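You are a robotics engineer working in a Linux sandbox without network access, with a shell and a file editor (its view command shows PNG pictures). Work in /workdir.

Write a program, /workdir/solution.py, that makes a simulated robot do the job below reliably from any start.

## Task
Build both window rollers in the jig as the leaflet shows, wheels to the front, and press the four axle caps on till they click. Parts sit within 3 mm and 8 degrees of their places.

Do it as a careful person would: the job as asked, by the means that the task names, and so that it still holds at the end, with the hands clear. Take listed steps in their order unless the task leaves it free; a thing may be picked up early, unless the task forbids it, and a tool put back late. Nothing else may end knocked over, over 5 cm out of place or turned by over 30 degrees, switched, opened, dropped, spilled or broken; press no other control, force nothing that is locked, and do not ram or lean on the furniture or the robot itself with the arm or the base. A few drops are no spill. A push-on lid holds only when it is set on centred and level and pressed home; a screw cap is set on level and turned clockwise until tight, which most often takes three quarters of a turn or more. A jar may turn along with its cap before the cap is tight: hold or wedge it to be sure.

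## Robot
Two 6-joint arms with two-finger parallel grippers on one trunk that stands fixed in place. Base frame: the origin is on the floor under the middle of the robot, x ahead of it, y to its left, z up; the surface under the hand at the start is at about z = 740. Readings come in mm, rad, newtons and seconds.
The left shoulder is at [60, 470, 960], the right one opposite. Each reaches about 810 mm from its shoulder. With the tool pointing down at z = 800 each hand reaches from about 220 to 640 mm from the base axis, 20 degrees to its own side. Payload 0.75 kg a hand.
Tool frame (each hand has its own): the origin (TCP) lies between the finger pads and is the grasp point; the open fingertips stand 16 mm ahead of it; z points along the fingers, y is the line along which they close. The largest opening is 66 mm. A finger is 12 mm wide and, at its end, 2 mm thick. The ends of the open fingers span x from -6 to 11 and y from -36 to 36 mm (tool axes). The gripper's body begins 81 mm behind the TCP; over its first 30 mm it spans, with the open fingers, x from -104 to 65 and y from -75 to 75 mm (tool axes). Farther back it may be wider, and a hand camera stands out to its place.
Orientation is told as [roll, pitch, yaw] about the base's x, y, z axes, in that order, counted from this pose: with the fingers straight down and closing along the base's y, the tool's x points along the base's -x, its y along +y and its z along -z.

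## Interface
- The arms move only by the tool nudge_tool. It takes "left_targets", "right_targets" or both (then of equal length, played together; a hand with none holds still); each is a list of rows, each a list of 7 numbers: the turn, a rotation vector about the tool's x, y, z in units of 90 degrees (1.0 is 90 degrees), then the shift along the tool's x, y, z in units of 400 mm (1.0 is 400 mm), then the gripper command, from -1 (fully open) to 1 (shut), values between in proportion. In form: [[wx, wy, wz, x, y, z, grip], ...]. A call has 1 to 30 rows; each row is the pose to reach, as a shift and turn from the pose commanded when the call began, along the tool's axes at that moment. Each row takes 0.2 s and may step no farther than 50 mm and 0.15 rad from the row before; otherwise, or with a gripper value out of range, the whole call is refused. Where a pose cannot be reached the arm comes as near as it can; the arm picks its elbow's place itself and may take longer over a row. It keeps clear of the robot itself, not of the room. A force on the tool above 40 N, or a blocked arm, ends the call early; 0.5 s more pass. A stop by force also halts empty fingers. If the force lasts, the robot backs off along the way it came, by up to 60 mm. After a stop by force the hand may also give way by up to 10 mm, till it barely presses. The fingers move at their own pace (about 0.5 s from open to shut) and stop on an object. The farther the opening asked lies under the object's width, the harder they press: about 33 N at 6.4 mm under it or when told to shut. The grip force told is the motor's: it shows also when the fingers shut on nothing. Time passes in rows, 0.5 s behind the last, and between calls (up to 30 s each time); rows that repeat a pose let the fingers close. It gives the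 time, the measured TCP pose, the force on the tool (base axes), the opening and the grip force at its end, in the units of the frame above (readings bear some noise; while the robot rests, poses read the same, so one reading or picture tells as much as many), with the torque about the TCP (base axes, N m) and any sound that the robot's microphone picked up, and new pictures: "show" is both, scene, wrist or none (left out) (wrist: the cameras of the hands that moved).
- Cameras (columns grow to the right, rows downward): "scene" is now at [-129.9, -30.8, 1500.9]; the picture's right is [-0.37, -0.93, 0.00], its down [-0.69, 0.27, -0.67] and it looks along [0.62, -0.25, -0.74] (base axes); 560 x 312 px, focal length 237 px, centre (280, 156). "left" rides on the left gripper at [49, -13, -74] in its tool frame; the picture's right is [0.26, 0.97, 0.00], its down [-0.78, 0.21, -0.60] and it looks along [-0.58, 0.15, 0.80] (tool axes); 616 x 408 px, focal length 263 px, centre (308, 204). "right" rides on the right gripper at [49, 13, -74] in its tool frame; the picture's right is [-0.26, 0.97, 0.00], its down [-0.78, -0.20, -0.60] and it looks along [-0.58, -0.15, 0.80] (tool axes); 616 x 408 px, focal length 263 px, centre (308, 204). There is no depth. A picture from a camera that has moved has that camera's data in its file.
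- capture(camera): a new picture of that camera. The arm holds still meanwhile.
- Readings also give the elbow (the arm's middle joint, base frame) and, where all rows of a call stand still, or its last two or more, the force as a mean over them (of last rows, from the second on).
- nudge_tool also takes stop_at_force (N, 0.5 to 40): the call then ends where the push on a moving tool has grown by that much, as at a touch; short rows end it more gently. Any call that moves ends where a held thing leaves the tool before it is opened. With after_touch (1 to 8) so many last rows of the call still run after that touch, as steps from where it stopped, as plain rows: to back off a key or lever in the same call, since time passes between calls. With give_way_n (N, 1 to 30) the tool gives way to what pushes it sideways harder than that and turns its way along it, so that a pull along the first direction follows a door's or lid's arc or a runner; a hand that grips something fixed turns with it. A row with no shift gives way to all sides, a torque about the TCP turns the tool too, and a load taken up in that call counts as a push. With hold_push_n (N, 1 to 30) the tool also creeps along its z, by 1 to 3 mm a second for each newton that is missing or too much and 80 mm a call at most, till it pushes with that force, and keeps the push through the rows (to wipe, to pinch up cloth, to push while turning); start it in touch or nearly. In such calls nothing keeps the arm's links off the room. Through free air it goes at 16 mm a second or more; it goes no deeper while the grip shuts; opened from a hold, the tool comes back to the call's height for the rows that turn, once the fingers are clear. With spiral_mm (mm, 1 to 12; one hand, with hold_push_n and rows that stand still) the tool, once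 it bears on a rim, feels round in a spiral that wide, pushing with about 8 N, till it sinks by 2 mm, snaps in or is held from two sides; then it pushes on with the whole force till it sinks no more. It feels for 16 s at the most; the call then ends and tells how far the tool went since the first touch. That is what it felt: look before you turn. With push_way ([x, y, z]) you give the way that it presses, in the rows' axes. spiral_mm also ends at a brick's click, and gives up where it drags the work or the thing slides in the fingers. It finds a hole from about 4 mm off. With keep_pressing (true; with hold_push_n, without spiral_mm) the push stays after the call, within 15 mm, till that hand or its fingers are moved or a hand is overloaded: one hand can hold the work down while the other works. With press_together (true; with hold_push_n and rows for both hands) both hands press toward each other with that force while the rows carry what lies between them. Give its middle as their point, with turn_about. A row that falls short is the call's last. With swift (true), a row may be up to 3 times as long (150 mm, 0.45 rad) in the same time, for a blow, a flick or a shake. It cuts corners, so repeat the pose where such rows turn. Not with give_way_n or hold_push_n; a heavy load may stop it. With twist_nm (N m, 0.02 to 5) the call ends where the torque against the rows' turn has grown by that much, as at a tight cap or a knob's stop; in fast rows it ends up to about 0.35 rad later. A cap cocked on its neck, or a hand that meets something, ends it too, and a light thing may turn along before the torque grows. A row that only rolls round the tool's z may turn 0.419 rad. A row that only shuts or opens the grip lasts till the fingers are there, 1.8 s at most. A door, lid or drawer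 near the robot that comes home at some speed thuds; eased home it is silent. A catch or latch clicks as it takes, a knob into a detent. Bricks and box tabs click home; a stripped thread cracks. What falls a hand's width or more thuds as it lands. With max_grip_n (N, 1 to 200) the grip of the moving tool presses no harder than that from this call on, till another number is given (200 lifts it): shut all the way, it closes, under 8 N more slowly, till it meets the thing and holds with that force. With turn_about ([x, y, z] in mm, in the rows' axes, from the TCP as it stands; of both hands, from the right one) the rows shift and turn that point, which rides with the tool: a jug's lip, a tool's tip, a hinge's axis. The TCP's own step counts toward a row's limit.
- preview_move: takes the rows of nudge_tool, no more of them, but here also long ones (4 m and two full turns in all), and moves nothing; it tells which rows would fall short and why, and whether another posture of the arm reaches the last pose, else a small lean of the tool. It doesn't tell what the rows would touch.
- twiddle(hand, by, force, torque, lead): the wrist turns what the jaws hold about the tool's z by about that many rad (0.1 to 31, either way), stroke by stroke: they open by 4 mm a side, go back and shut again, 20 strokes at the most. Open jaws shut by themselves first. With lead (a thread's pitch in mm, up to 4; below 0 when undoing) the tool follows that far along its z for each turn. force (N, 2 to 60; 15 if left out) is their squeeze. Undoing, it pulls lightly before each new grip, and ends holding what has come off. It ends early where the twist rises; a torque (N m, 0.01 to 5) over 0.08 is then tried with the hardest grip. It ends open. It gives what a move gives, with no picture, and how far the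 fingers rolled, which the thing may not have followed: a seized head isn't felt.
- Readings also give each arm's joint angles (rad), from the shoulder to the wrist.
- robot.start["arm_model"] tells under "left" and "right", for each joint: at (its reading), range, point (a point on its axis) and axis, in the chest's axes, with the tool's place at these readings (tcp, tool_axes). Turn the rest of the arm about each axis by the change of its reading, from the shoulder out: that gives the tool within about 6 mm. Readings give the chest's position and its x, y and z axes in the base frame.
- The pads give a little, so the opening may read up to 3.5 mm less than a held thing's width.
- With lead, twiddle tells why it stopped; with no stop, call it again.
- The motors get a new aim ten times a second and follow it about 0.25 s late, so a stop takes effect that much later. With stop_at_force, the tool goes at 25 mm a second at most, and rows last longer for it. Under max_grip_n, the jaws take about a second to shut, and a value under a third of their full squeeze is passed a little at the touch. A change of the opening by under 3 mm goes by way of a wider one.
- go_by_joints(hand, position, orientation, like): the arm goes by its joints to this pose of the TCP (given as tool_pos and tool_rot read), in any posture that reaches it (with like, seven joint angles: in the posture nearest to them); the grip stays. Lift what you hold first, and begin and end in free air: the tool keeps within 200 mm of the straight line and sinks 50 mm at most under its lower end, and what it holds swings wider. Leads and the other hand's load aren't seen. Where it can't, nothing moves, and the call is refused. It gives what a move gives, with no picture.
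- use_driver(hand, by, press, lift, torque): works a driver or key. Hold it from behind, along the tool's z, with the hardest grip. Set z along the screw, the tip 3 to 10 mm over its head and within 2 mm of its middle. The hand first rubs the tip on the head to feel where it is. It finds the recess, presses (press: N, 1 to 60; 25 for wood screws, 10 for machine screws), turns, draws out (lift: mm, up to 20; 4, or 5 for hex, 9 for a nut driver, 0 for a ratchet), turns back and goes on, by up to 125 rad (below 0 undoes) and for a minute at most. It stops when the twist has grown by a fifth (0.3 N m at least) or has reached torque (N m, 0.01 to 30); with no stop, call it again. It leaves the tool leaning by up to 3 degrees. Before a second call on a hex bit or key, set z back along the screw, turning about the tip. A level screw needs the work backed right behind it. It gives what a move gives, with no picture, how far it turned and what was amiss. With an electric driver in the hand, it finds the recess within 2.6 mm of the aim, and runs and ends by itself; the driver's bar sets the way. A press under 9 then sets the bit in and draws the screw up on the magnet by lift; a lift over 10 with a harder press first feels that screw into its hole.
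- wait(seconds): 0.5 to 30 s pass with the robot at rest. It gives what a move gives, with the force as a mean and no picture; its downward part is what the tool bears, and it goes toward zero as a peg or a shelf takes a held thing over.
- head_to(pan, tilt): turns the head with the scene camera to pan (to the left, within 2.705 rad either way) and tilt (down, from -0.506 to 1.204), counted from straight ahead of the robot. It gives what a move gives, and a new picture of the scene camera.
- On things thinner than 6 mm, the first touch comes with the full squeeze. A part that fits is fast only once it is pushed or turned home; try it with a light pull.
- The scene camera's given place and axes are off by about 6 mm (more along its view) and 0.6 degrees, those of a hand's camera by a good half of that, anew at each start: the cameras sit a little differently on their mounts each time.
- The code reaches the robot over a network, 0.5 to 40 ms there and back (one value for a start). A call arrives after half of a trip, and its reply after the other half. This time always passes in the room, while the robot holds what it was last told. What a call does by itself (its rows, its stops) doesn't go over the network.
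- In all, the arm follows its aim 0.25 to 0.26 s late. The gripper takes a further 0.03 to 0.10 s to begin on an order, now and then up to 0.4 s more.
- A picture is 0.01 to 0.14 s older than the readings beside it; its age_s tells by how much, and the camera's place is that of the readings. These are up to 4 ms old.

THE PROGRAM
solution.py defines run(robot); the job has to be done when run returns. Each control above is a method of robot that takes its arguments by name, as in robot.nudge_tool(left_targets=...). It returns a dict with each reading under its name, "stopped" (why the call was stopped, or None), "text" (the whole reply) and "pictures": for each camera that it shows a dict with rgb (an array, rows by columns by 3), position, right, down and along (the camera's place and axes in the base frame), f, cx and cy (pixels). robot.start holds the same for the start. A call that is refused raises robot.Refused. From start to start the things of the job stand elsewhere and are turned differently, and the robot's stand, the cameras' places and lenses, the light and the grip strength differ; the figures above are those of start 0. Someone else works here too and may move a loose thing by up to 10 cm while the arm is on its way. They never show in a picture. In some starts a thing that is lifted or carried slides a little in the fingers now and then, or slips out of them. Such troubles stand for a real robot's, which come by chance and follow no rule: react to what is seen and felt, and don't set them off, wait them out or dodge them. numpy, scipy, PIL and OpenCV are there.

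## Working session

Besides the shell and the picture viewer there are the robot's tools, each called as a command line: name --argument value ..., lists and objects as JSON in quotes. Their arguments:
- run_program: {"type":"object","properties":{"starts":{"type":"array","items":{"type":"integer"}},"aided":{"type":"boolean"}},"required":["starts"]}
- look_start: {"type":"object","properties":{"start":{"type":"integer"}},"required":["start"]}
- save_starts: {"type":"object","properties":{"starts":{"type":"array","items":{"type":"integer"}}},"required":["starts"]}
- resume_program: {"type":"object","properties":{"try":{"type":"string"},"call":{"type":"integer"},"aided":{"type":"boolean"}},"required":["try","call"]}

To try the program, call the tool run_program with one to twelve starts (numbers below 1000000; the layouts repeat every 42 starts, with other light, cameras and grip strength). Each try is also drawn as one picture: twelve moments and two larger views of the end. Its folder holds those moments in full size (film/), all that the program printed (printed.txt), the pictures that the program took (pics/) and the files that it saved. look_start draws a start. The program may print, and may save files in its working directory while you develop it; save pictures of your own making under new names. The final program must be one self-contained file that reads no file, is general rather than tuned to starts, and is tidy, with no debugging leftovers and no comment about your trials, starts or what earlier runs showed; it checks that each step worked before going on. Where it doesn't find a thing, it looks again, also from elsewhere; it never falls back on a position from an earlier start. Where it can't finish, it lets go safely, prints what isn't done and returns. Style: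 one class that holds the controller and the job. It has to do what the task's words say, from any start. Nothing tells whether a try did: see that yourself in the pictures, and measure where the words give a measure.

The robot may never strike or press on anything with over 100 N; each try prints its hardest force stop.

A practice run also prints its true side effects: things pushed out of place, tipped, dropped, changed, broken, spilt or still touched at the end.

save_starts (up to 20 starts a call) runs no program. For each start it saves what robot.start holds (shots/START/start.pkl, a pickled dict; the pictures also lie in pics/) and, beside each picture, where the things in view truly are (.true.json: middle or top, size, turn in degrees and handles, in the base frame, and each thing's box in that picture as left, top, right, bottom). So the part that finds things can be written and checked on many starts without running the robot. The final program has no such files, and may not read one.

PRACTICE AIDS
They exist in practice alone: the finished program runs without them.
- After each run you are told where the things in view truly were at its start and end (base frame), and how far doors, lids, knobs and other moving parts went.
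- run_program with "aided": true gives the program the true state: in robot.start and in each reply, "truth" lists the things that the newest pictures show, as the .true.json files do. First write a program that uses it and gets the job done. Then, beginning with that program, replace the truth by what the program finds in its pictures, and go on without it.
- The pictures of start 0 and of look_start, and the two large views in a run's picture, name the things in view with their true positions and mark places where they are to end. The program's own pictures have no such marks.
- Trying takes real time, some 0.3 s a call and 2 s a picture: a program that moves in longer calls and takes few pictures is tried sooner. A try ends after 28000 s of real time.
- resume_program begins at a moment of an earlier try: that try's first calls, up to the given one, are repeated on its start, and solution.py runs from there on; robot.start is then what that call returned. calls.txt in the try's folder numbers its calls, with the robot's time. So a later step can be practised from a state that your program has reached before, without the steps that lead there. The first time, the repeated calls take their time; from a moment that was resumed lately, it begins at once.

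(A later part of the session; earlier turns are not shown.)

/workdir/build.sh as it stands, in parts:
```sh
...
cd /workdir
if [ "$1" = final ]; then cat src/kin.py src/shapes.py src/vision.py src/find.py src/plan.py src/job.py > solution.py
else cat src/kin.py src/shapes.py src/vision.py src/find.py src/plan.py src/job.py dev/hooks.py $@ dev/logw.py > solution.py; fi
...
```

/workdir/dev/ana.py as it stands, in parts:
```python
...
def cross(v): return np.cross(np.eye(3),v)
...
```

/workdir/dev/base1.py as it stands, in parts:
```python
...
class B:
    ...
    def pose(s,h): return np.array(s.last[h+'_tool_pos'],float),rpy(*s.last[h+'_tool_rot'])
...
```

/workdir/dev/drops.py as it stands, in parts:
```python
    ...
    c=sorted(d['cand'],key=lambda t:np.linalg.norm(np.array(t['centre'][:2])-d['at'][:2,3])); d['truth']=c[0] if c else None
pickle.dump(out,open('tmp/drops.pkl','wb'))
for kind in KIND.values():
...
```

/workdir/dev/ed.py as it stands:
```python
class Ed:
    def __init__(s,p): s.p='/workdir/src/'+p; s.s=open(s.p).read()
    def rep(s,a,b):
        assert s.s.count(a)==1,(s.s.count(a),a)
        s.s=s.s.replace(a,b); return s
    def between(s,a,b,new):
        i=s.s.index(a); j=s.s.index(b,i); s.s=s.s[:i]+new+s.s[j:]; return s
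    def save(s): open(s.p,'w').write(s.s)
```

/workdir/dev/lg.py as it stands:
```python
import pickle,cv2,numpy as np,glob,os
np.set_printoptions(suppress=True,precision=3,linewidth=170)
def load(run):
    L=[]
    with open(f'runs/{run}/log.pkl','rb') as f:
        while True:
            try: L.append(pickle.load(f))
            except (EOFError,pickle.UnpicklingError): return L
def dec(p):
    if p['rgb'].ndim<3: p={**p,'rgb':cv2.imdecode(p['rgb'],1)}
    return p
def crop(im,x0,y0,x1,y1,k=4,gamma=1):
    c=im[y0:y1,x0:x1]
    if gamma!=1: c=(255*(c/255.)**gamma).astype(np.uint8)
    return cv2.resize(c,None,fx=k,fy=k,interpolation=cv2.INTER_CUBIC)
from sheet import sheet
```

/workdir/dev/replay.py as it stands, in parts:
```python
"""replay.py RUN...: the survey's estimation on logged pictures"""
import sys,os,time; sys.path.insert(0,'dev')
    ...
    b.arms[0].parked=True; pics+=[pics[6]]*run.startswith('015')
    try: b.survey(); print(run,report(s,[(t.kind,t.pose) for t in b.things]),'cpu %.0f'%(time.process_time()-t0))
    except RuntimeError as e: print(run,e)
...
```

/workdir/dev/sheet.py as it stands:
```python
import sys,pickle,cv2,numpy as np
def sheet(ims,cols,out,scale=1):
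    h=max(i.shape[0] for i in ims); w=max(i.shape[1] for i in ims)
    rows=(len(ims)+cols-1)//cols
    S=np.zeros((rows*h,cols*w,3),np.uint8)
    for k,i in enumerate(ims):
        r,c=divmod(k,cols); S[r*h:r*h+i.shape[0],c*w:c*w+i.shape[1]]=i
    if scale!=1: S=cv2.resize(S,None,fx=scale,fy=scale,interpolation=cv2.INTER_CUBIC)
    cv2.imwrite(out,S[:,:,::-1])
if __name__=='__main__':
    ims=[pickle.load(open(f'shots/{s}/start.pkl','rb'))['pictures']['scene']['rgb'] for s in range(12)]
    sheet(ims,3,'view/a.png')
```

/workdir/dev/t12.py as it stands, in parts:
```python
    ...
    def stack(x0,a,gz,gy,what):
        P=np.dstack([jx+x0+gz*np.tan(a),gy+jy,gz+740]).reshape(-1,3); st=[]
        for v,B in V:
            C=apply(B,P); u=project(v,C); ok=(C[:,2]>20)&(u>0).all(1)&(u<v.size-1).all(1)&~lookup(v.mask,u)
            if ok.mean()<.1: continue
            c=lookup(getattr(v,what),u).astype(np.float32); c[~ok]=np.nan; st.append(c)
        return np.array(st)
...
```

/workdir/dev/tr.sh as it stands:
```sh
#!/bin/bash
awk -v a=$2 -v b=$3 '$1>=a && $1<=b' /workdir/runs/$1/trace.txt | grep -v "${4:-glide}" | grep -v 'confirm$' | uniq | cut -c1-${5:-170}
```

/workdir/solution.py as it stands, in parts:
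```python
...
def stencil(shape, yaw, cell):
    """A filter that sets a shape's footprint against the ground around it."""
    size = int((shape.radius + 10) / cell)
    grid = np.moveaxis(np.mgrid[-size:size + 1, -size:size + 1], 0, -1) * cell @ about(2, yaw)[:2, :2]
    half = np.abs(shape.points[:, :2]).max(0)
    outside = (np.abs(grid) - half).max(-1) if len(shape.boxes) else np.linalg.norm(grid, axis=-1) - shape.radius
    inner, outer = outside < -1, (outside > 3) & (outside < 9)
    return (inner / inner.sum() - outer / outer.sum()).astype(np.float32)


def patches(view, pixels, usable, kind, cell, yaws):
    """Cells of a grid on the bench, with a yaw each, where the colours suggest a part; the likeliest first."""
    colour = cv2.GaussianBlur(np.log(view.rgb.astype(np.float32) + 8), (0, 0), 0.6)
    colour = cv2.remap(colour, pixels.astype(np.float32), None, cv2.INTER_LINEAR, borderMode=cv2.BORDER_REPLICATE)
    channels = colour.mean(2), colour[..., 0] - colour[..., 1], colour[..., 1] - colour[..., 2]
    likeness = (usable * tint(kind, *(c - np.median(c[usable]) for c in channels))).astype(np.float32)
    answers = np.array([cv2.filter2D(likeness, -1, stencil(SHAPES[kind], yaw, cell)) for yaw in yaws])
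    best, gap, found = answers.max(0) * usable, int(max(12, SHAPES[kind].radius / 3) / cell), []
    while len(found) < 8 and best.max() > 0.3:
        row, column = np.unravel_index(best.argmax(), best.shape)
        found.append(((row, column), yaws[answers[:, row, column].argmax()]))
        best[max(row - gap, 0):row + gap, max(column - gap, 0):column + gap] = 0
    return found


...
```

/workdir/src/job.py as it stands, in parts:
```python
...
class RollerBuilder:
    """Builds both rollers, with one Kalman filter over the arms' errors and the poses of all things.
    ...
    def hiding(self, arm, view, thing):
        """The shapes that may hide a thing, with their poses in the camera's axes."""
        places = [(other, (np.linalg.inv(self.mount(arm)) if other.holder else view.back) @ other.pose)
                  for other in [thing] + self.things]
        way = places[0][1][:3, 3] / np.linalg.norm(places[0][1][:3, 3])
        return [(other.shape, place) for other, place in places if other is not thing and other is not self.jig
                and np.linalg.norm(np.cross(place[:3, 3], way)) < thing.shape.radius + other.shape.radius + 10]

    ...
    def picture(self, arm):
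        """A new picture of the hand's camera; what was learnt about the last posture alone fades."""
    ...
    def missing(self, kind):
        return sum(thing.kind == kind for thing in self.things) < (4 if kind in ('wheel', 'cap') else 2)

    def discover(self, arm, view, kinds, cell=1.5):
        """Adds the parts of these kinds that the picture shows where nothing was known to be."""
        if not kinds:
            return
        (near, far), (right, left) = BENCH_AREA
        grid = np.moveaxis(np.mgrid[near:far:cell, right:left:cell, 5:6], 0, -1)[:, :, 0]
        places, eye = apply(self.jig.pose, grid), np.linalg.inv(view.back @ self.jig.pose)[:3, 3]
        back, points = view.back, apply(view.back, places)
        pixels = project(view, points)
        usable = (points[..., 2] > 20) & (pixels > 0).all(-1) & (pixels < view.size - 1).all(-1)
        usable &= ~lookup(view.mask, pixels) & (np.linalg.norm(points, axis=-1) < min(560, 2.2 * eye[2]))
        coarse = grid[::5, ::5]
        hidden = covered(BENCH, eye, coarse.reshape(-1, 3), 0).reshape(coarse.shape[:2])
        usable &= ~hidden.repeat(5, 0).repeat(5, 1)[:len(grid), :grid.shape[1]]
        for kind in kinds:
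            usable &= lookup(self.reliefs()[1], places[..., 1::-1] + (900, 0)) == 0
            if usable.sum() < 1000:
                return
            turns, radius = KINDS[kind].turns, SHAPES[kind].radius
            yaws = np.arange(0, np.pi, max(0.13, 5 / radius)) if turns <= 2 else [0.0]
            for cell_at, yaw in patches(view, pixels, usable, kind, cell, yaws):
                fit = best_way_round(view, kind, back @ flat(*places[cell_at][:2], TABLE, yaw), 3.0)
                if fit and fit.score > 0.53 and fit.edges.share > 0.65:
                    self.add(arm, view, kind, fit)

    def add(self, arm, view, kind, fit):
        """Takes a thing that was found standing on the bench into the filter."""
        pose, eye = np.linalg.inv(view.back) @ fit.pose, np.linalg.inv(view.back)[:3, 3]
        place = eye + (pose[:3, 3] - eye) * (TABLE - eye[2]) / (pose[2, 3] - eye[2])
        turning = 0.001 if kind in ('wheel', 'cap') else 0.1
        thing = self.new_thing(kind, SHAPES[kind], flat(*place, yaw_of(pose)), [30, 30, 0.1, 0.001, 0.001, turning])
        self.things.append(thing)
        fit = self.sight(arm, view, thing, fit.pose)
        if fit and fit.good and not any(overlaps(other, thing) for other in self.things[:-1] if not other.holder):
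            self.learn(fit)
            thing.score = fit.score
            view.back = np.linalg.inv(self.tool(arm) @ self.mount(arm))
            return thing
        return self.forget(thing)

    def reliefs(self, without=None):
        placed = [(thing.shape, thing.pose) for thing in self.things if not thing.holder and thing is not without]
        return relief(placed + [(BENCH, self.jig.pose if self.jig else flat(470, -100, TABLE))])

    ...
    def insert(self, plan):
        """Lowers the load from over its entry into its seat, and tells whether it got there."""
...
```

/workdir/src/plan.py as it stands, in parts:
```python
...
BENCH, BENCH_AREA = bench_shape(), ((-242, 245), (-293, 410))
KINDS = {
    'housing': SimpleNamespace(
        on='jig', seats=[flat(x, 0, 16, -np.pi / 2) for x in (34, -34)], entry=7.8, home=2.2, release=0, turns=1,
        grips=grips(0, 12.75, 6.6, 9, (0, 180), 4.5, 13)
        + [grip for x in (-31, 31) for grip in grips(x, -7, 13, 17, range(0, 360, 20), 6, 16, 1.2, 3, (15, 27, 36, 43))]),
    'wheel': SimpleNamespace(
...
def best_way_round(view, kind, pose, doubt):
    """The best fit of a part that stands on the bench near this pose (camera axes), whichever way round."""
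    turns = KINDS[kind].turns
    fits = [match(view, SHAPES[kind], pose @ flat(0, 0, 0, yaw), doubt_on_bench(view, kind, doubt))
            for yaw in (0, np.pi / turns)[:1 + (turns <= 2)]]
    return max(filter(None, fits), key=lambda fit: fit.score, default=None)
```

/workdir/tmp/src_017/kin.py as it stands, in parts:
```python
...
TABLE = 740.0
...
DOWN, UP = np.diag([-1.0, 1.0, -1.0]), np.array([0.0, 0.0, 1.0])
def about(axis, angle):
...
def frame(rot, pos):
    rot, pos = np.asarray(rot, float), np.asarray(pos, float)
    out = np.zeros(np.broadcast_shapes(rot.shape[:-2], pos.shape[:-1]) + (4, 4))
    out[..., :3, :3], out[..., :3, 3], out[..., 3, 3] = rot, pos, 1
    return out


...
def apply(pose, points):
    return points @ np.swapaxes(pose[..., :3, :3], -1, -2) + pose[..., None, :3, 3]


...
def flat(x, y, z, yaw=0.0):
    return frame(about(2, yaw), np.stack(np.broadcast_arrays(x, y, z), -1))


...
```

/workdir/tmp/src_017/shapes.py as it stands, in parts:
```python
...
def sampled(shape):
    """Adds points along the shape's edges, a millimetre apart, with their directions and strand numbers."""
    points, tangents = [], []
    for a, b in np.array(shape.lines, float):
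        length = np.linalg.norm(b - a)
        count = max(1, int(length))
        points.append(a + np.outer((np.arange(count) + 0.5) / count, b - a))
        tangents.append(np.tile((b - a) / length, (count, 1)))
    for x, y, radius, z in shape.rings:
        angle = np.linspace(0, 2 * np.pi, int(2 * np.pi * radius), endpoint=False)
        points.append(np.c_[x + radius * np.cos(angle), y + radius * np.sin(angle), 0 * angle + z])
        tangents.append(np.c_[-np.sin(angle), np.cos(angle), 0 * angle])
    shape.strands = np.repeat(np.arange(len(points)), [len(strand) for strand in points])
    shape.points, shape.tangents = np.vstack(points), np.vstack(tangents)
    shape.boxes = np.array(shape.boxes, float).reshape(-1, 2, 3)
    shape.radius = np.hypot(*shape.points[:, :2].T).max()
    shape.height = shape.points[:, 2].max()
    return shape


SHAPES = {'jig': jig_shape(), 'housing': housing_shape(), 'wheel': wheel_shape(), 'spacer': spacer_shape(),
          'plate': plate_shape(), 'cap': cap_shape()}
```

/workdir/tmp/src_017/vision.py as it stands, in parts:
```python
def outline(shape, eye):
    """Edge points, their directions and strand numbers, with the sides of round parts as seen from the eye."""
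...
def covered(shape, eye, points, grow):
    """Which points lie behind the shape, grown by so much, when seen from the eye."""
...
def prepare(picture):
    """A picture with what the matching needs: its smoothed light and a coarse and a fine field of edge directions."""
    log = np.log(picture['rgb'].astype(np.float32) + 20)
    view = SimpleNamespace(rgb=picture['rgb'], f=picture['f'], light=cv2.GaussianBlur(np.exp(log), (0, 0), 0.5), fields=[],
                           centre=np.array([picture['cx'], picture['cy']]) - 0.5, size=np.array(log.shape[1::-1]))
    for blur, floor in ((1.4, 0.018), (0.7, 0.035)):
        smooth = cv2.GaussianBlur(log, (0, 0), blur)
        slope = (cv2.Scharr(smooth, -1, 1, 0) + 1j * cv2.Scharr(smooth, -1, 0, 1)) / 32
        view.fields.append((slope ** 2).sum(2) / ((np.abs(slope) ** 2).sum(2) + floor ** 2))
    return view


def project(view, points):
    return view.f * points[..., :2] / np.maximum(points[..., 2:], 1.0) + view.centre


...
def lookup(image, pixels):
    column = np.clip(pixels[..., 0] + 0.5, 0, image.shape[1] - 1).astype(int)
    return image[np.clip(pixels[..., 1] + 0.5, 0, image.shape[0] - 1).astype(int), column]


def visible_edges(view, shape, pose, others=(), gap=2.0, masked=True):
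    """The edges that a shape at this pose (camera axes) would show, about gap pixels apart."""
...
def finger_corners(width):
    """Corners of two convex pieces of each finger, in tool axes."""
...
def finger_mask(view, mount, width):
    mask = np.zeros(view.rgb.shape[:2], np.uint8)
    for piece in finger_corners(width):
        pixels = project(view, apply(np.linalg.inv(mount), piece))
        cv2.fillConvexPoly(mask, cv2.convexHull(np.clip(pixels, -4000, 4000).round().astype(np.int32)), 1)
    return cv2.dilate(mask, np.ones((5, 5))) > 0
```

View /workdir/view/v.png

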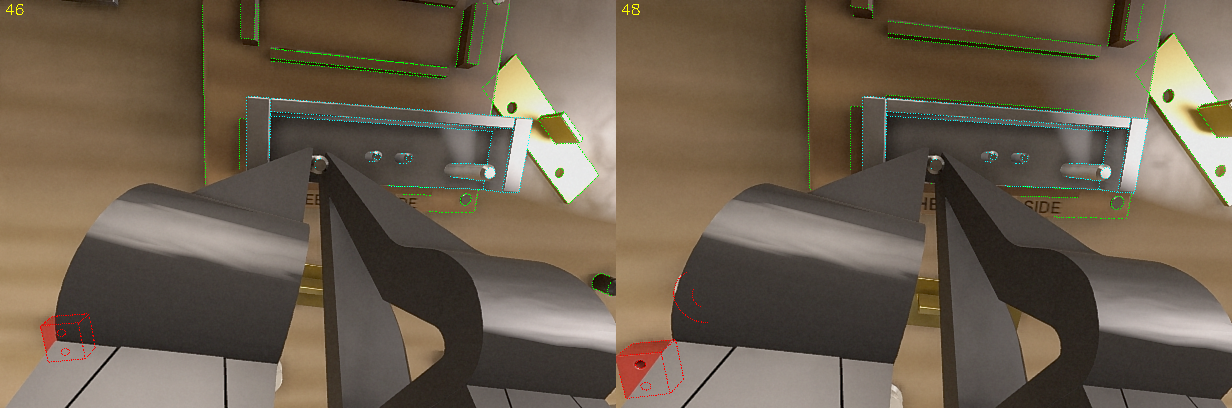

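```bash
cd /workdir && cat > dev/mask.py <<'E'
import sys; sys.path.insert(0,'dev')
from lg import *
exec(''.join(open(f'src/{n}.py').read() for n in ('kin','shapes','vision')))
ims=[]
for run,ns in (('020_start310',(46,)),('020_start305',None)):
    L=load(run); want={('left',66),('right',66),('left',28),('right',13),('right',2)}
    for name,k,o in L:
        if o.get('pictures'): pic=o['pictures']
        if name=='look':
            key=[w for w in want if w[0]==o['hand'] and abs(w[1]-o['width'])<2.5]
            if (ns and o['n'] in ns) or (not ns and key and o['n']>30):
                if ns: ns=(-1,)
                else: want.discard(key[0])
                p=dec(pic[o['hand']]); v=prepare(p); m=finger_mask(v,o['mount'],o['width'])
                im=(255*(p['rgb']/255.)**.6).astype(np.uint8).copy(); c,_=cv2.findContours(m.astype(np.uint8),cv2.RETR_LIST,cv2.CHAIN_APPROX_NONE); cv2.drawContours(im,c,-1,(255,0,0),1)
                cv2.putText(im,'%s %.0f'%(o['hand'],o['width']),(4,14),0,.5,(255,255,0)); ims.append(im)
while len(ims)%3: ims.append(0*ims[0])
im=np.vstack([np.hstack(ims[i:i+3]) for i in range(0,len(ims),3)])[...,::-1]
cv2.imwrite('view/v.png',cv2.resize(im,None,fx=.75,fy=.75,interpolation=cv2.INTER_AREA))
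E
python3 dev/mask.py
```

```text
(no output)
```

View /workdir/view/v.png

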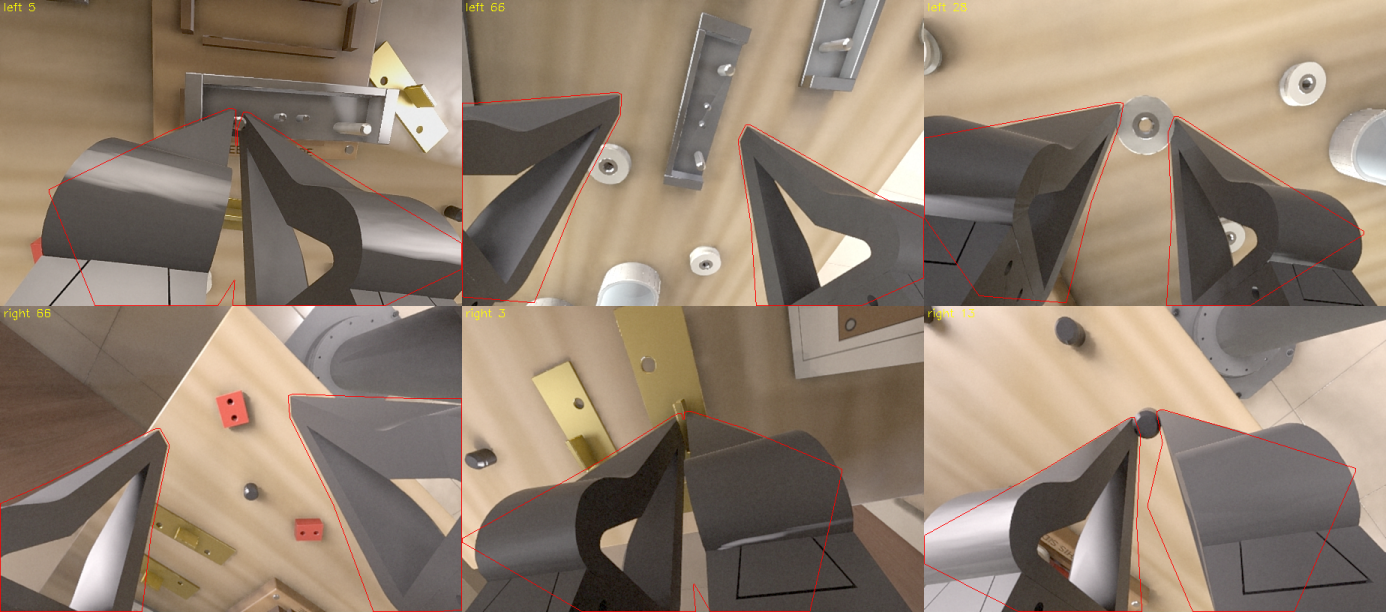

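```bash
cd /workdir && python3 - <<'E'
import sys; sys.path.insert(0,'dev')
from ed import Ed
e=Ed('vision.py')
e.between('def finger_corners','def finger_mask','''def finger_corners(width):
    """Corners of the convex pieces of each finger, from its tip to its slide, in tool axes."""
    tip = [(-1.4, 0, 16.2), (8.5, 0, 16.2), (-1.4, 2, 16.2), (8.5, 2, 16.2)]
    waist = [(-16.3, 3.4, -26), (17.3, 3.4, -26), (-16.3, 20, -26), (17.3, 20, -26)]
    root = [(-27, 2.5, -56), (27, 2.5, -56), (-27, 26, -56), (27, 26, -56)]
    knuckle = [(-18, 10, -33), (24, 10, -33), (-18, 25, -33), (24, 25, -33)]
    slide = [(-27, 3, -80), (27, 3, -80), (-27, 30, -80), (27, 30, -80)]
    pieces = np.array([tip + waist, waist + root, knuckle + root, root + slide]) + [0, width / 2, 0]
    return np.concatenate([pieces, pieces * [1, -1, 1]])


''').save()
E
python3 dev/mask.py
```

```text
(no output)
```

View /workdir/view/v.png

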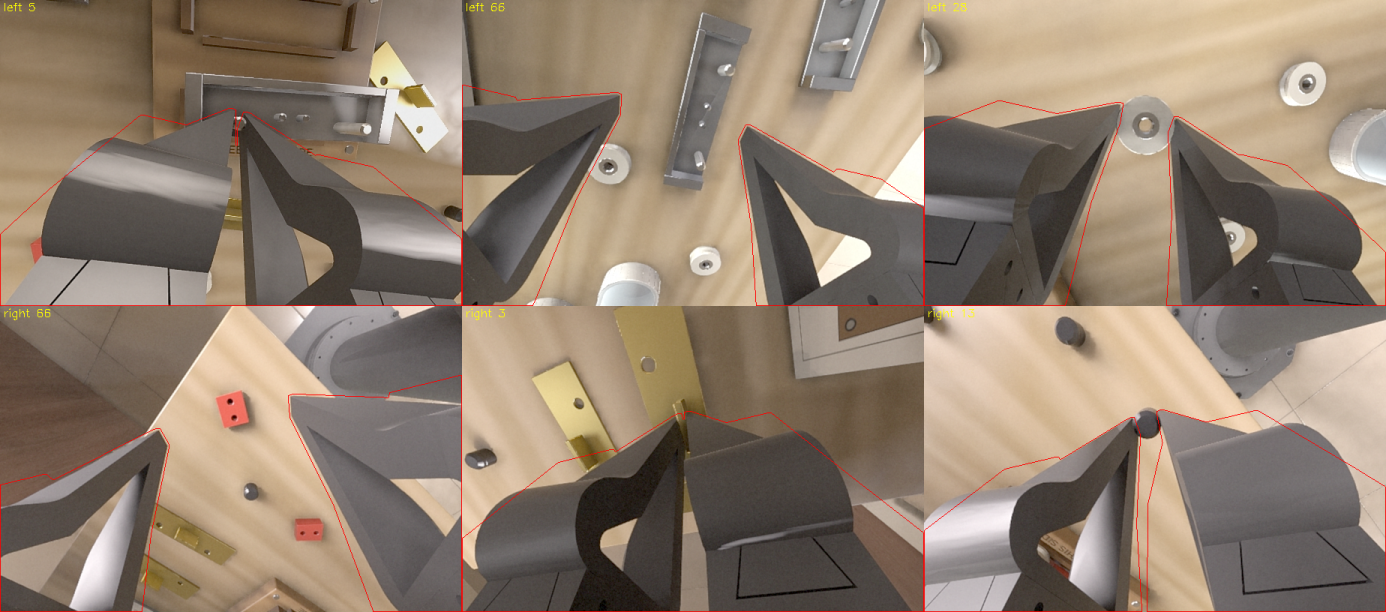

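```bash
cd /workdir && sed -i 's/knuckle = \[.*/knuckle = [(-18, 10, -36), (22.5, 10, -36), (-18, 24, -36), (22.5, 24, -36)]/' src/vision.py && cat > dev/capcol.py <<'E'
import sys; sys.path.insert(0,'dev')
from lg import *
exec(''.join(open(f'src/{n}.py').read() for n in ('kin','shapes','vision')))
out=[]
for run in sorted(glob.glob('runs/020_*')+glob.glob('runs/018_*')):
    L=load(run[5:])
    for name,k,o in L:
        if o.get('pictures'): pic=o['pictures']
        if name=='look':
            f=[f for f in o['fits'] if f[0]=='cap' and not f[1] and f[2] and (np.linalg.inv(o['back'])@f[6])[2,3]<748]
            if not f: continue
            p=dec(pic[o['hand']]); v=SimpleNamespace(rgb=p['rgb'],f=p['f'],centre=np.array([p['cx'],p['cy']])-.5); m=finger_mask(v,o['mount'],o['width'])
            col=cv2.GaussianBlur(np.log(p['rgb'].astype(np.float32)+8),(0,0),.6)
            for x in f:
                a=np.arange(24)*np.pi/12
                ins=project(v,apply(x[6],np.array([(r*np.cos(t),r*np.sin(t),z) for t in a for r,z in ((1,12),(3,12),(4.5,11))])))
                ou=project(v,apply(x[6],np.array([(r*np.cos(t),r*np.sin(t),0) for t in a for r in (18,24,30)])))
                ins,ou=ins[~lookup(m,ins)],ou[~lookup(m,ou)]
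                if len(ins)<10 or len(ou)<10: continue
                d=np.median(lookup(col,ins),0)-np.median(lookup(col,ou),0)
                out.append((run[5:],o['n'],d.mean(),d[0]-d[1],d[1]-d[2],x[3],np.linalg.norm(x[6][:3,3]),x[4]))
pickle.dump(out,open('tmp/capcol.pkl','wb'))
A=np.array([o[2:] for o in out]); print(len(A)); print(np.percentile(A,[0.2,1,5,25,50,75,95,99,99.8],0))
for o in sorted(out,key=lambda o:-(o[3]+o[4]))[:30]: print(o[0][4:],o[1],np.array(o[2:]).round(2))
E
python3 dev/capcol.py
```

```text
2525
[[ -1.959  -0.177  -0.344   0.404 132.021   0.227]
 [ -1.812  -0.166  -0.333   0.469 137.111   0.258]
 [ -1.179  -0.153  -0.312   0.561 145.391   0.443]
 [ -1.001  -0.133  -0.286   0.692 193.292   1.   ]
 [ -0.849  -0.117  -0.259   0.762 252.239   1.   ]
 [ -0.612  -0.098  -0.215   0.816 313.081   1.   ]
 [ -0.04   -0.038  -0.078   0.889 388.674   1.   ]
 [  0.11    0.141   0.133   0.965 470.379   1.   ]
 [  0.205   0.249   0.261   0.983 527.167   1.   ]]
start309 155 [ -1.96   0.37   0.38   0.91 303.97   0.24]
start307 110 [ -1.88   0.35   0.26   0.67 277.6    1.  ]
start304 20 [ -1.83   0.36   0.24   0.79 424.77   1.  ]
start304 421 [ -2.1    0.35   0.2    0.69 383.89   1.  ]
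start309 449 [ -1.7    0.25   0.27   0.39 321.81   0.6 ]
start309 449 [ -1.75   0.23   0.29   0.7  304.41   1.  ]
start309 449 [ -1.76   0.23   0.28   0.66 304.84   1.  ]
start309 431 [ -1.69   0.22   0.26   0.51 301.34   1.  ]
start309 431 [ -1.67   0.21   0.25   0.54 299.08   1.  ]
start306 262 [ -2.05   0.24   0.21   0.57 273.21   0.28]
start210 76 [ -1.94   0.22   0.21   0.95 347.19   0.31]
start302 208 [ -1.96   0.18   0.25   0.95 267.6    0.21]
start304 18 [ -1.89   0.19   0.2    0.6  390.64   1.  ]
start306 262 [ -1.88   0.19   0.18   0.65 270.08   0.68]
start309 495 [ -1.6    0.18   0.19   0.66 278.77   1.  ]
start308 272 [ -1.83   0.18   0.18   0.93 289.31   0.29]
start210 76 [ -1.73   0.22   0.13   0.94 369.86   0.32]
start304 20 [ -1.78   0.25   0.08   0.82 418.12   1.  ]
start210 122 [ -1.62   0.19   0.14   0.95 265.03   0.32]
start308 308 [ -1.85   0.22   0.11   0.66 282.94   1.  ]
start310 21 [ -1.85   0.11   0.2    0.4  489.44   1.  ]
start302 206 [ -1.77   0.12   0.19   0.97 267.8    0.27]
start310 21 [ -1.87   0.13   0.17   0.78 416.42   1.  ]
start309 447 [ -1.91   0.19   0.11   0.62 395.03   1.  ]
start224 226 [ -2.09   0.15   0.13   0.72 397.78   1.  ]
start223 24 [ -1.87   0.12   0.17   0.56 441.01   1.  ]
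start223 24 [ -1.85   0.12   0.16   0.63 435.75   1.  ]
start308 280 [ -1.79   0.21   0.08   0.57 286.98   1.  ]
start302 43 [ -1.87   0.08   0.2    0.96 331.33   0.24]
start224 228 [ -1.95   0.15   0.12   0.62 427.51   1.  ]
```

```bash
cd /workdir && python3 - <<'E'
import pickle,numpy as np
o=pickle.load(open('tmp/capcol.pkl','rb')); A=np.array([x[2:] for x in o]); c=A[:,1]+A[:,2]
print('light bins vs chroma bins')
lb=[-2.5,-1.6,-1.3,-1.1,-.9,-.7,-.5,-.3,-.1,.5]; cb=[-1,-.3,-.2,-.15,-.1,-.05,0,.1,1]
print(cb); H=np.histogram2d(A[:,0],c,[lb,cb])[0].astype(int)
for l,h in zip(lb,H): print(l,h)
for x in o:
    if x[2]>-1.3 and x[3]+x[4]>-.1: print(x[0][9:],x[1],np.array(x[2:]).round(2).tolist(),end=' | ')
E
```

```text
light bins vs chroma bins
[-1, -0.3, -0.2, -0.15, -0.1, -0.05, 0, 0.1, 1]
-2.5 [ 0  2  1  1  4  2  4 42]
-1.6 [ 0  3  3  4  8  3 11  1]
-1.3 [127  19  10   2   1   2   2   1]
-1.1 [765  15   6   0   0   3   7   1]
-0.9 [686  11   0   0   1   0   1   0]
-0.7 [250  22   0   0   0   0   0   0]
-0.5 [118  45   2   0   0   0   0   0]
-0.3 [ 35 120   3   3   0   0   0   0]
-0.1 [12 59 57 32 12  6  0  0]
210 120 [0.01, -0.01, -0.02, 0.66, 315.19, 1.0] | 210 122 [0.01, -0.02, -0.04, 0.86, 261.69, 0.55] | 210 163 [-1.05, 0.07, -0.1, 0.98, 330.24, 0.23] | 214 276 [-1.01, 0.04, 0.05, 0.56, 176.41, 0.95] | 223 24 [-1.16, -0.05, -0.01, 0.64, 383.72, 1.0] | 223 26 [-0.92, -0.0, -0.03, 0.5, 311.87, 1.0] | 223 33 [0.1, -0.05, -0.04, 0.79, 277.3, 1.0] | 223 33 [0.04, -0.02, -0.04, 0.66, 307.49, 0.91] | 223 35 [0.09, -0.04, -0.04, 0.77, 258.37, 0.72] | 223 42 [0.11, -0.05, -0.05, 0.73, 216.07, 1.0] | 223 87 [0.07, -0.05, -0.04, 0.78, 268.39, 1.0] | 223 87 [0.05, -0.04, -0.03, 0.62, 296.13, 1.0] | 223 89 [0.11, -0.04, -0.05, 0.8, 247.01, 0.93] | 223 101 [0.09, -0.03, -0.04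, 0.8, 243.19, 0.54] | 223 101 [0.08, -0.02, -0.02, 0.83, 244.05, 0.57] | 224 341 [-0.92, 0.03, 0.04, 0.42, 177.12, 1.0] | 238 20 [-1.05, 0.03, -0.02, 0.47, 380.63, 1.0] | 238 20 [-1.07, 0.05, -0.06, 0.42, 381.77, 1.0] | 243 22 [-1.21, 0.04, -0.04, 0.63, 323.31, 1.0] | 304 20 [-0.06, -0.01, -0.08, 0.57, 416.97, 1.0] | 304 22 [-1.16, 0.06, 0.04, 0.62, 333.28, 1.0] | 304 22 [-1.25, 0.08, 0.07, 0.67, 332.73, 1.0] | 304 424 [-0.93, 0.03, 0.02, 0.39, 212.44, 0.81] | 304 424 [-0.99, 0.04, 0.03, 0.45, 206.39, 0.74] | 304 448 [-1.08, 0.05, 0.03, 0.47, 207.21, 0.71] | 304 448 [-1.09, 0.03, 0.03, 0.45, 202.47, 0.69] | 304 514 [-1.13, 0.03, 0.03, 0.55, 170.2, 1.0] | 306 76 [-1.19, 0.04, -0.05, 0.96, 306.08, 0.25] | 307 22 [-0.92, 0.05, 0.05, 0.55, 301.64, 1.0] | 307 70 [-0.72, 0.01, -0.07, 0.89, 262.72, 0.29] | 309 32 [0.04, -0.03, -0.06, 0.78, 296.12, 0.56] | 309 90 [0.01, -0.01, -0.04, 0.76, 301.33, 0.56] | 309 449 [-0.0, 0.01, -0.03, 0.65, 334.02, 0.51] | 309 495 [0.0, -0.0, -0.0, 0.55, 307.05, 1.0] | 309 495 [0.0, -0.0, -0.0, 0.55, 306.96, 1.0] | 310 23 [-0.77, 0.01, 0.05, 0.58, 324.37, 1.0] | 311 108 [0.04, -0.05, -0.05, 0.72, 343.31, 0.69] | 
```

```bash
cd /workdir && cat > dev/slips.py <<'E'
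import sys; sys.path.insert(0,'dev')
from lg import *
ALL=pickle.load(open('dev/all.pkl','rb'))
for pre in sys.argv[1:]:
  for run in sorted(glob.glob(f'runs/{pre}_*')):
    tr=open(run+'/trace.txt').read()
    if 'left the tool' not in tr and 'slipped' not in tr: continue
    L=load(run[5:]); s=int(run.split('start')[1]); jig=np.array(ALL[s%42][0]); n=0; t0=0
    ev={int(l.split()[0]) for l in tr.split('\n') if 'MISHAP' in l and ('left the tool' in l or 'slipped' in l)}
    plans=[(int(l.split()[0]),l.split()[2],l.split()[5],'HOP' in l) for l in tr.split('\n') if ' PLAN ' in l]
    for name,k,o in L:
        if name in ('nudge_tool','go_by_joints'):
            n+=1; hand='left' if 'left_targets' in k else 'right'
            if name=='nudge_tool':
                g=k[hand+'_targets'][0][6]
                if g==1 and globals().get('gl')!=1: t0=o['clock']
                gl=g
            if n in ev: print(run[5:],n,[p for p in plans if p[0]<n][-1][1:],'t %.1f'%(o['clock']-t0),'at',(np.array(o[hand+'_tool_pos'])-[*jig,740]).round())
E
python3 dev/slips.py 015 016 017 018 020
```

```text
017_start11 345 ('plate', 'w3', False) t 5.7 at [  29. -204.   76.]
017_start2 330 ('spacer', 'w32', False) t 4.9 at [-192.   40.   77.]
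017_start7 106 ('housing', 'w6', False) t 12.7 at [-14.  18. 149.]
018_start211 257 ('spacer', 'w32', False) t 19.0 at [-43.   9.  86.]
018_start243 315 ('plate', 'w3', True) t 13.1 at [ -94. -116.   38.]
020_start303 319 ('plate', 'w3', False) t 8.5 at [-117.  -42.   85.]
020_start309 422 ('plate', 'w3', False) t 6.1 at [-182.   -9.   85.]
020_start309 440 ('plate', 'w3', False) t 2.4 at [-188.  -12.   55.]
```

```bash
cd /workdir && for a in "020_start309 408 422" "020_start309 429 441" "020_start303 306 319" "018_start243 300 315" "017_start11 335 345"; do echo == $a; dev/tr.sh $a 'glide\|slide\|pick\|search\|place\|free_hand\|align\|look\|lower' 110 | grep -v "open \(14\|66\)"; done; python3 - <<'E'
import sys; sys.path.insert(0,'dev')
from lg import *
import collections
for run in sorted(glob.glob('runs/020_*')):
    L=load(run[5:]); F=[]
    for name,k,o in L:
        for h in ('left','right'):
            if h+'_targets' in k and k[h+'_targets'][0][6]==1: F.append((o[h+'_grip_width'],o[h+'_gripper_force']))
    F=np.array(F); print(run[-3:],[np.median(F[(F[:,0]>a)&(F[:,0]<b),1]).round(1).item() for a,b in ((1,3.4),(3.5,6),(11,15),(27,31))],end='; ')
E
```

```text
== 020_start309 408 422
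 409  SEAT spacer [-0.33 -0.39  1.53  0.05  0.7   0.49] 0.86
 409 PLAN plate left grip w3 az0 lean15 cost 0.5 [361.9  45.4 740.   46.4] -> [498.9  45.7 770.7 -89.8] seat c
 410  fly left [-1.06  0.76  1.2   0.23  1.24  1.15] err [ 0  1  2  2 -4  0]
 418  open 0 3.0
 420   held [ 2.89  4.11 26.54] tilt [0.87 0.21] w 3.0
 422    TEXT stopped in row 1 (left hand): the held thing left the tool; the commanded pose is now the measure
== 020_start309 429 441
 429 PLAN plate left grip w3 az0 lean15 cost 0.4 [355.5  38.9 740.   66.3] -> [498.9  45.7 770.7 -89.8] seat c
 430  fly left [-1.05  0.84  1.05  0.17  1.39  0.85] err [-1 -3 11  0 -7  1]
 439  open 0 3.0
 440    TEXT stopped in row 8 (left hand): the held thing left the tool; the commanded pose is now the measure
 441  open 0 0.0
== 020_start303 306 319
 306  SEAT spacer [-0.36 -0.72  0.67 -1.66 -0.68 -0.12] 0.89
 306 PLAN plate right grip w3 az180 lean15 cost 0.4 [ 375.1 -165.2  739.9  109.7] -> [ 511.  -102.7  770.6  -8
 307  fly right [ 0.91  0.56  1.58 -0.28  1.2  -0.91] err [ -2   1 -10   6   3  -8]
 315  open 0 2.9
 317   held [-0.04 -3.97 25.33] tilt [ 0.06 -0.21] w 2.9
 319    TEXT stopped in row 14 (right hand): the held thing left the tool; the commanded pose is now the measu
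== 018_start243 300 315
 300  fly right [0.58 0.87 0.98 0.31 1.2  2.01] err [ 1 -4 -6 -3 -4  4]
 308  open 0 3.1
 310   held [ 1.88 -3.99 25.55] tilt [0.01 0.32] w 3.1
 312  fly right [0.79 0.85 1.03 0.27 1.11 2.33] err [-1  3  1  2  2 -1]
 313   held [ 1.89 -4.06 25.68] tilt [-0.08  1.32] w 3.1
 315     TEXT stopped in row 10 (right hand): the held thing left the tool; the commanded pose is now the meas
== 017_start11 335 345
 342  open 0 3.0
 344   held [-1.51 -4.05 23.29] tilt [0.46 0.86] w 3.0
 345    TEXT stopped in row 7 (right hand): the held thing left the tool; the commanded pose is now the measur
300 [33.0, 33.1, 33.0, 33.0]; 301 [nan, 33.0, 32.9, 33.1]; 302 [32.9, 33.0, 33.0, 32.9]; 303 [32.9, 33.0, 33.0, 33.0]; 304 [33.0, 32.9, 33.1, 33.0]; 305 [33.2, 33.0, 33.0, 33.0]; 306 [31.9, 32.0, 32.0, 32.0]; 307 [25.1, 25.0, 25.0, 24.9]; 308 [32.9, 33.1, 32.9, 33.0]; 309 [32.8, 33.0, 33.0, 33.0]; 310 [33.0, 33.0, 33.0, 33.0]; 311 [22.0, 21.9, 21.9, 22.0]; 
numpy/_core/fromnumeric.py:3860: RuntimeWarning: Mean of empty slice.
  return _methods._mean(a, axis=axis, dtype=dtype,
numpy/_core/_methods.py:144: RuntimeWarning: invalid value encountered in scalar divide
  ret = ret.dtype.type(ret / rcount)
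```

```bash
cd /workdir && cp -r src tmp/src_020 && cat > src/find.py <<'E'


def ramp(value, low, high):
    return np.clip((value - low) / (high - low), 0, 1)


def tint(view, kind):
    """How much each pixel's colour, told as its difference from the bench's wood, looks like that of a kind of part."""
    colour = view.colour - view.wood
    light, red, yellow = colour.mean(2), colour[..., 0] - colour[..., 1], colour[..., 1] - colour[..., 2]
    grey = ramp(-yellow, 0.06, 0.14) * ramp(-red, -0.1, 0.04)
    return {'housing': grey, 'wheel': grey * ramp(light, 0.0, 0.2), 'spacer': ramp(red, 0.15, 0.35),
            'cap': np.maximum(grey * ramp(-light, -0.35, -0.15), ramp(-light, 1.0, 1.4)),
            'plate': np.maximum(ramp(yellow, 0.04, 0.14) * ramp(-red, -0.1, -0.04), ramp(light, 0.2, 0.4))}[kind]


def stencil(shape, yaw, cell):
    """A filter that sets a shape's footprint against the ground around it."""
    size = int((shape.radius + 10) / cell)
    grid = np.moveaxis(np.mgrid[-size:size + 1, -size:size + 1], 0, -1) * cell @ about(2, yaw)[:2, :2]
    half = np.abs(shape.points[:, :2]).max(0)
    outside = (np.abs(grid) - half).max(-1) if len(shape.boxes) else np.linalg.norm(grid, axis=-1) - shape.radius
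    inner, outer = outside < -1, (outside > 3) & (outside < 9)
    return (inner / inner.sum() - outer / outer.sum()).astype(np.float32)


def patches(view, pixels, usable, kind, cell, yaws):
    """Cells of a grid on the bench, with a yaw each, where the colours suggest a part; the likeliest first."""
    likeness = usable * cv2.remap(tint(view, kind), pixels.astype(np.float32), None, cv2.INTER_LINEAR)
    answers = np.array([cv2.filter2D(likeness, -1, stencil(SHAPES[kind], yaw, cell)) for yaw in yaws])
    best, gap, found = answers.max(0) * usable, int(max(12, SHAPES[kind].radius / 3) / cell), []
    while len(found) < 8 and best.max() > 0.3:
        row, column = np.unravel_index(best.argmax(), best.shape)
        found.append(((row, column), yaws[answers[:, row, column].argmax()]))
        best[max(row - gap, 0):row + gap, max(column - gap, 0):column + gap] = 0
    return found


def aspects(shape, count=200, size=48):
    """Directions to see a shape from, and for each some of the edge points that then show, with their directions."""
    z, angle = np.linspace(0.995, -0.995, count), np.arange(count) * 2.4
    ways, samples = np.c_[np.sqrt(1 - z ** 2) * np.cos(angle), np.sqrt(1 - z ** 2) * np.sin(angle), z], []
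    for eye in 220 * ways + shape.middle:
        points, tangents, strands = outline(shape, eye)
        weights = ~covered(shape, eye, points, -0.12) * np.linalg.norm(np.cross(tangents, eye), axis=1)
        marks = np.cumsum(weights / np.sqrt(np.maximum(np.bincount(strands)[strands], 25)))
        samples.append(np.stack([points, tangents])[:, np.searchsorted(marks, (np.arange(size) + 0.5) / size * marks[-1])])
    return ways, np.array(samples)


def plausibility(clues, shape, aspect, ground, poses, blur):
    """How well a shape at each of many poses explains the pictures' edges and colours, and rests on the ground."""
    total = 0
    for view in clues:
        seen = view.back @ poses
        eyes = -np.einsum('nji,nj->ni', seen[:, :3, :3], seen[:, :3, 3]) - shape.middle
        own, tangents = np.moveaxis(aspect[1][(eyes @ aspect[0].T).argmax(1)], 1, 0)
        pixels, middle = project(view, apply(seen, own)), project(view, apply(seen, shape.middle[None]))
        along = (project(view, apply(seen, own + tangents)) - pixels) @ (1, 1j)
        edges = (-lookup(view.novel[blur], pixels) * (along.conj() / (np.abs(along) + 1e-6)) ** 2).real.mean(1)
        inside, outside = (lookup(view.tint, middle + scale * (pixels - middle)).mean(1) for scale in (0.7, 1.7))
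        total = total + edges + 0.5 * inside - 0.25 * outside
    points = apply(poses, shape.points[::1 + len(shape.points) // 40])
    gaps = points[..., 2] - TABLE - lookup(ground, points[..., 1::-1] + (900, 0))
    return total / len(clues) - 0.02 * np.clip(np.abs(gaps.min(1)) - 3, 0, 8) - (gaps < -4).mean(1)


def ransack(clues, shape, ground, chance):
    """Likely poses of a shape that may lie any way up: many guesses climb, and ever fewer of them go on."""
    places, aspect = [], aspects(shape)
    for view in clues:
        spots = np.argwhere(view.odds > 0)
        spots = spots[chance.choice(len(spots), 12000, p=view.odds[view.odds > 0] / view.odds.sum())]
        eye = np.linalg.inv(view.back)
        rays = np.c_[(spots[:, ::-1] - view.centre) / view.f, np.ones(len(spots))] @ eye[:3, :3].T
        places.append(eye[:3, 3] + rays * ((TABLE + chance.uniform(3, 45, len(rays)) - eye[2, 3]) / rays[:, 2])[:, None])
    places = np.vstack(places)
    tilts = chance.uniform(0, 1, len(places)) ** 2 * np.pi
    rots = Rotation.from_euler('ZYZ', np.c_[chance.uniform(0, 7, len(places)), tilts, chance.uniform(0, 7, len(places))])
    poses = frame(rots.as_matrix(), places)[:, None] @ flat(*-shape.middle)
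    for blur, count, step in zip((0, 0, 0, 0, 1, 1, 1, 2, 2, 2), (900, 600, 400, 250, 200, 150, 100, 60, 40, 30), 0.22 * 0.8 ** np.arange(10)):
        scores = np.concatenate([plausibility(clues, shape, aspect, ground, some, blur) for some in
                                 np.array_split(poses.reshape(-1, 4, 4), 1 + poses.size // 64000)]).reshape(poses.shape[:2])
        order = np.argsort(-scores.max(1))[:count]
        best = poses[order, scores.argmax(1)[order]]
        steps = chance.normal(0, step, (2, count * 20, 3)) * (chance.random((2, count * 20, 3)) < 0.5)
        steps[:, ::20] = 0
        moves = frame(Rotation.from_rotvec(steps[0] * (1.6, 1.3, 0.9)).as_matrix(), steps[1] * (10 + shape.radius / 2) + shape.middle)
        poses = best[:, None] @ moves.reshape(count, 20, 4, 4) @ flat(*-shape.middle)
    return best, scores.max(1)[order]
E
python3 - <<'E'
import sys; sys.path.insert(0,'dev')
from ed import Ed
e=Ed('shapes.py')
e.rep("    shape.height = shape.points[:, 2].max()\n","    shape.height = shape.points[:, 2].max()\n    shape.middle = (0.5 * shape.points[:, 2].mean() + 0.2 * shape.height) * UP\n").save()
e=Ed('vision.py')
e.rep("""    for blur, floor in ((1.4""","""    view.colour = cv2.GaussianBlur(np.log(picture['rgb'].astype(np.float32) + 8), (0, 0), 0.6)
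    for blur, floor in ((1.4""").save()
e=Ed('job.py')
e.between('''    def discover(self''','''    def add(self''','''    def bench_in(self, view, cell):
        """A grid on the bench, its pixels, and which of them show; notes the wood's colour in the view."""
        (near, far), (right, left) = BENCH_AREA
        grid = np.moveaxis(np.mgrid[near:far:cell, right:left:cell, 5:6], 0, -1)[:, :, 0]
        places, eye = apply(self.jig.pose, grid), np.linalg.inv(view.back @ self.jig.pose)[:3, 3]
        points = apply(view.back, places)
        pixels = project(view, points)
        shown = (points[..., 2] > 20) & (pixels > 0).all(-1) & (pixels < view.size - 1).all(-1)
        shown &= ~lookup(view.mask, pixels) & (np.linalg.norm(points, axis=-1) < min(560, 2.2 * eye[2]))
        coarse = grid[::5, ::5]
        hidden = covered(BENCH, eye, coarse.reshape(-1, 3), 0).reshape(coarse.shape[:2])
        shown &= ~hidden.repeat(5, 0).repeat(5, 1)[:len(grid), :grid.shape[1]]
        bare = shown & (lookup(self.reliefs()[1], places[..., 1::-1] + (900, 0)) == 0)
        view.wood = np.median(lookup(view.colour, pixels[bare]) if bare.any() else view.colour[~view.mask], 0)
        return places, pixels, shown

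    def discover(self, arm, view, kinds, cell=1.5):
        """Adds the parts of these kinds that the picture shows standing on the bench where nothing was known to be."""
        back, (places, pixels, usable) = view.back, self.bench_in(view, cell) if kinds else (None,) * 3
        for kind in kinds:
            usable &= lookup(self.reliefs()[1], places[..., 1::-1] + (900, 0)) == 0
            if usable.sum() < 1000:
                return
            turns, radius = KINDS[kind].turns, SHAPES[kind].radius
            yaws = np.arange(0, np.pi, max(0.13, 5 / radius)) if turns <= 2 else [0.0]
            fits = [best_way_round(view, kind, back @ flat(*places[cell_at][:2], TABLE, yaw), 3.0)
                    for cell_at, yaw in patches(view, pixels, usable, kind, cell, yaws)]
            for fit in sorted(filter(None, fits), key=lambda fit: -fit.score):
                if fit.score > 0.53 and fit.edges.share > 0.65 and self.missing(kind):
                    self.add(arm, view, kind, fit)

    def clue(self, arm, view, kind):
        """Notes in a view the edges and colours that no known thing explains, and where a part may then be."""
        places, pixels, shown = self.bench_in(view, 1.5)
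        plain, bench = np.ones(view.mask.shape, np.float32), np.zeros(view.mask.shape, np.uint8)
        view.tint = tint(view, kind) * ~view.mask
        for thing in filter(lambda thing: not thing.holder, self.things):
            edges = visible_edges(view, thing.shape, view.back @ thing.pose, self.hiding(arm, view, thing), 1.0)
            for pixel in edges.pixels.round().astype(int):
                cv2.circle(plain, pixel.tolist(), 2, 0.25, -1)
            if edges.count and (thing.kind == kind or (kind, thing.kind) == ('cap', 'housing')):
                cv2.fillConvexPoly(view.tint, cv2.convexHull(edges.pixels.round().astype(np.int32)), 0.0)
        bench[tuple(pixels[shown].astype(int).T[::-1])] = 1
        size = SHAPES[kind].radius ** 0.5 * view.f / (np.linalg.inv(view.back)[2, 3] - TABLE)
        blob = cv2.GaussianBlur(view.tint, (0, 0), size) - cv2.GaussianBlur(view.tint, (0, 0), 4 * size)
        view.odds = (np.maximum(blob, 0).astype(float) ** 2 + 1e-6) * cv2.dilate(bench, np.ones((7, 7)))
        novel = view.fields[0] * plain * ~view.mask
        view.novel = [np.hypot(1, blur / 2) * (cv2.GaussianBlur(novel.real, (0, 0), blur) + 1j * cv2.GaussianBlur(novel.imag, (0, 0), blur))
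                      for blur in (0.5 * size, 0.25 * size, 0.3)]
        return view

''').save()
E
cat > dev/hunt.py <<'E'
import sys,time; sys.path.insert(0,'dev')
from lg import *
exec(''.join(open(f'src/{n}.py').read() for n in ('kin','shapes','vision','find','plan','job')))
D=pickle.load(open('tmp/drops.pkl','rb'))
sel=[a for a in sys.argv[1:] if not a.startswith('-')]; ims=[]
for i,d in enumerate(D):
    if str(i) not in sel and d['kind'] not in sel: continue
    B=RollerBuilder(SimpleNamespace(start={})); arm=B.arms[0]; clues=[]; t0=time.process_time(); t=d['truth']
    look=d['views'][-1][1]
    B.things=[SimpleNamespace(kind=k,shape=SHAPES[k],pose=p,holder=None,seat=s) for k,h,p,s in look['things']]
    B.jig=[x for x in B.things if x.kind=='jig'][0]; off=np.r_[B.jig.pose[:2,3]-d['jig'],0]
    c=np.array(t['centre'])+off if t else np.zeros(3)
    B.things=[x for x in B.things if x.seat or x.kind!=d['kind'] or np.linalg.norm(x.pose[:2,3]-c[:2])>20]
    for pic,lk,_ in d['views']:
        v=prepare(dec(pic)); v.back=lk['back']; v.mask=finger_mask(v,lk['mount'],lk['width']); clues.append(B.clue(arm,v,d['kind']))
    sh=SHAPES[d['kind']]
    poses,sc=ransack(clues,sh,B.reliefs()[0],np.random.default_rng(1))
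    p=poses[0]; m=apply(p,np.array([[0,0,sh.height/2]]))[0]
    print(i,d['kind'],'sc %.2f'%sc[0],'tilt %.0f'%np.degrees(np.arccos(p[2,2])),'true',t and t.get('tilt',0),'err',(m-c).round(),'cpu %.0f'%(time.process_time()-t0))
    for v in clues[:2]:
        ctr=project(v,apply(v.back,(c if t and np.linalg.norm(m-c)>30 and abs(c[2]-760)<50 else m)[None]))[0]; r=int(max(40,sh.radius*1.6))
        im=(255*(v.rgb/255.)**.7).astype(np.uint8); z=100/r
        M=np.array([[z,0,100-z*ctr[0]],[0,z,100-z*ctr[1]]]); im=cv2.warpAffine(im,M,(200,200),flags=cv2.INTER_CUBIC)
        e=visible_edges(v,sh,v.back@p,gap=2/z); u=(e.pixels*z+M[:,2]).round().astype(int); u=u[((u>=0)&(u<200)).all(1)]; im[u[:,1],u[:,0]]=(0,255,0)
        cv2.putText(im,str(i),(4,14),0,.5,(0,255,255)); ims.append(im)
while len(ims)%6: ims.append(0*ims[0])
cv2.imwrite('view/v.png',np.vstack([np.hstack(ims[i:i+6]) for i in range(0,len(ims),6)])[...,::-1])
E
timeout 550 python3 dev/hunt.py plate housing
```

```text
0 housing sc 1.01 tilt 165 true 156 err [-4.  2.  9.] cpu 5
2 plate sc 1.44 tilt 160 true 0 err [-3.  5.  0.] cpu 5
5 housing sc 1.23 tilt 163 true 7 err [  4.   1. -12.] cpu 5
7 plate sc 1.29 tilt 136 true 26 err [-182.   44.  -23.] cpu 5
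12 plate sc 1.34 tilt 140 true 49 err [-213.   58.  -21.] cpu 5
16 housing sc 0.95 tilt 4 true 4 err [1. 2. 1.] cpu 5
18 plate sc 1.38 tilt 161 true 0 err [10.  8. -1.] cpu 5
23 plate sc 1.23 tilt 161 true 26 err [-4. -5.  0.] cpu 5
26 housing sc 0.96 tilt 6 true 4 err [-0. -0.  1.] cpu 6
28 plate sc 1.23 tilt 163 true 31 err [ -2. -21.  -3.] cpu 5
33 plate sc 1.44 tilt 155 true 39 err [ -9. -18.  15.] cpu 5
35 housing sc 1.12 tilt 170 true 5 err [ 2.  1. -8.] cpu 5
37 plate sc 1.31 tilt 162 true 39 err [  0. -60.   7.] cpu 5
39 housing sc 0.96 tilt 177 true 4 err [-1.  2. -2.] cpu 6
40 housing sc 0.94 tilt 165 true 0 err [  0. -12.  -1.] cpu 6
```

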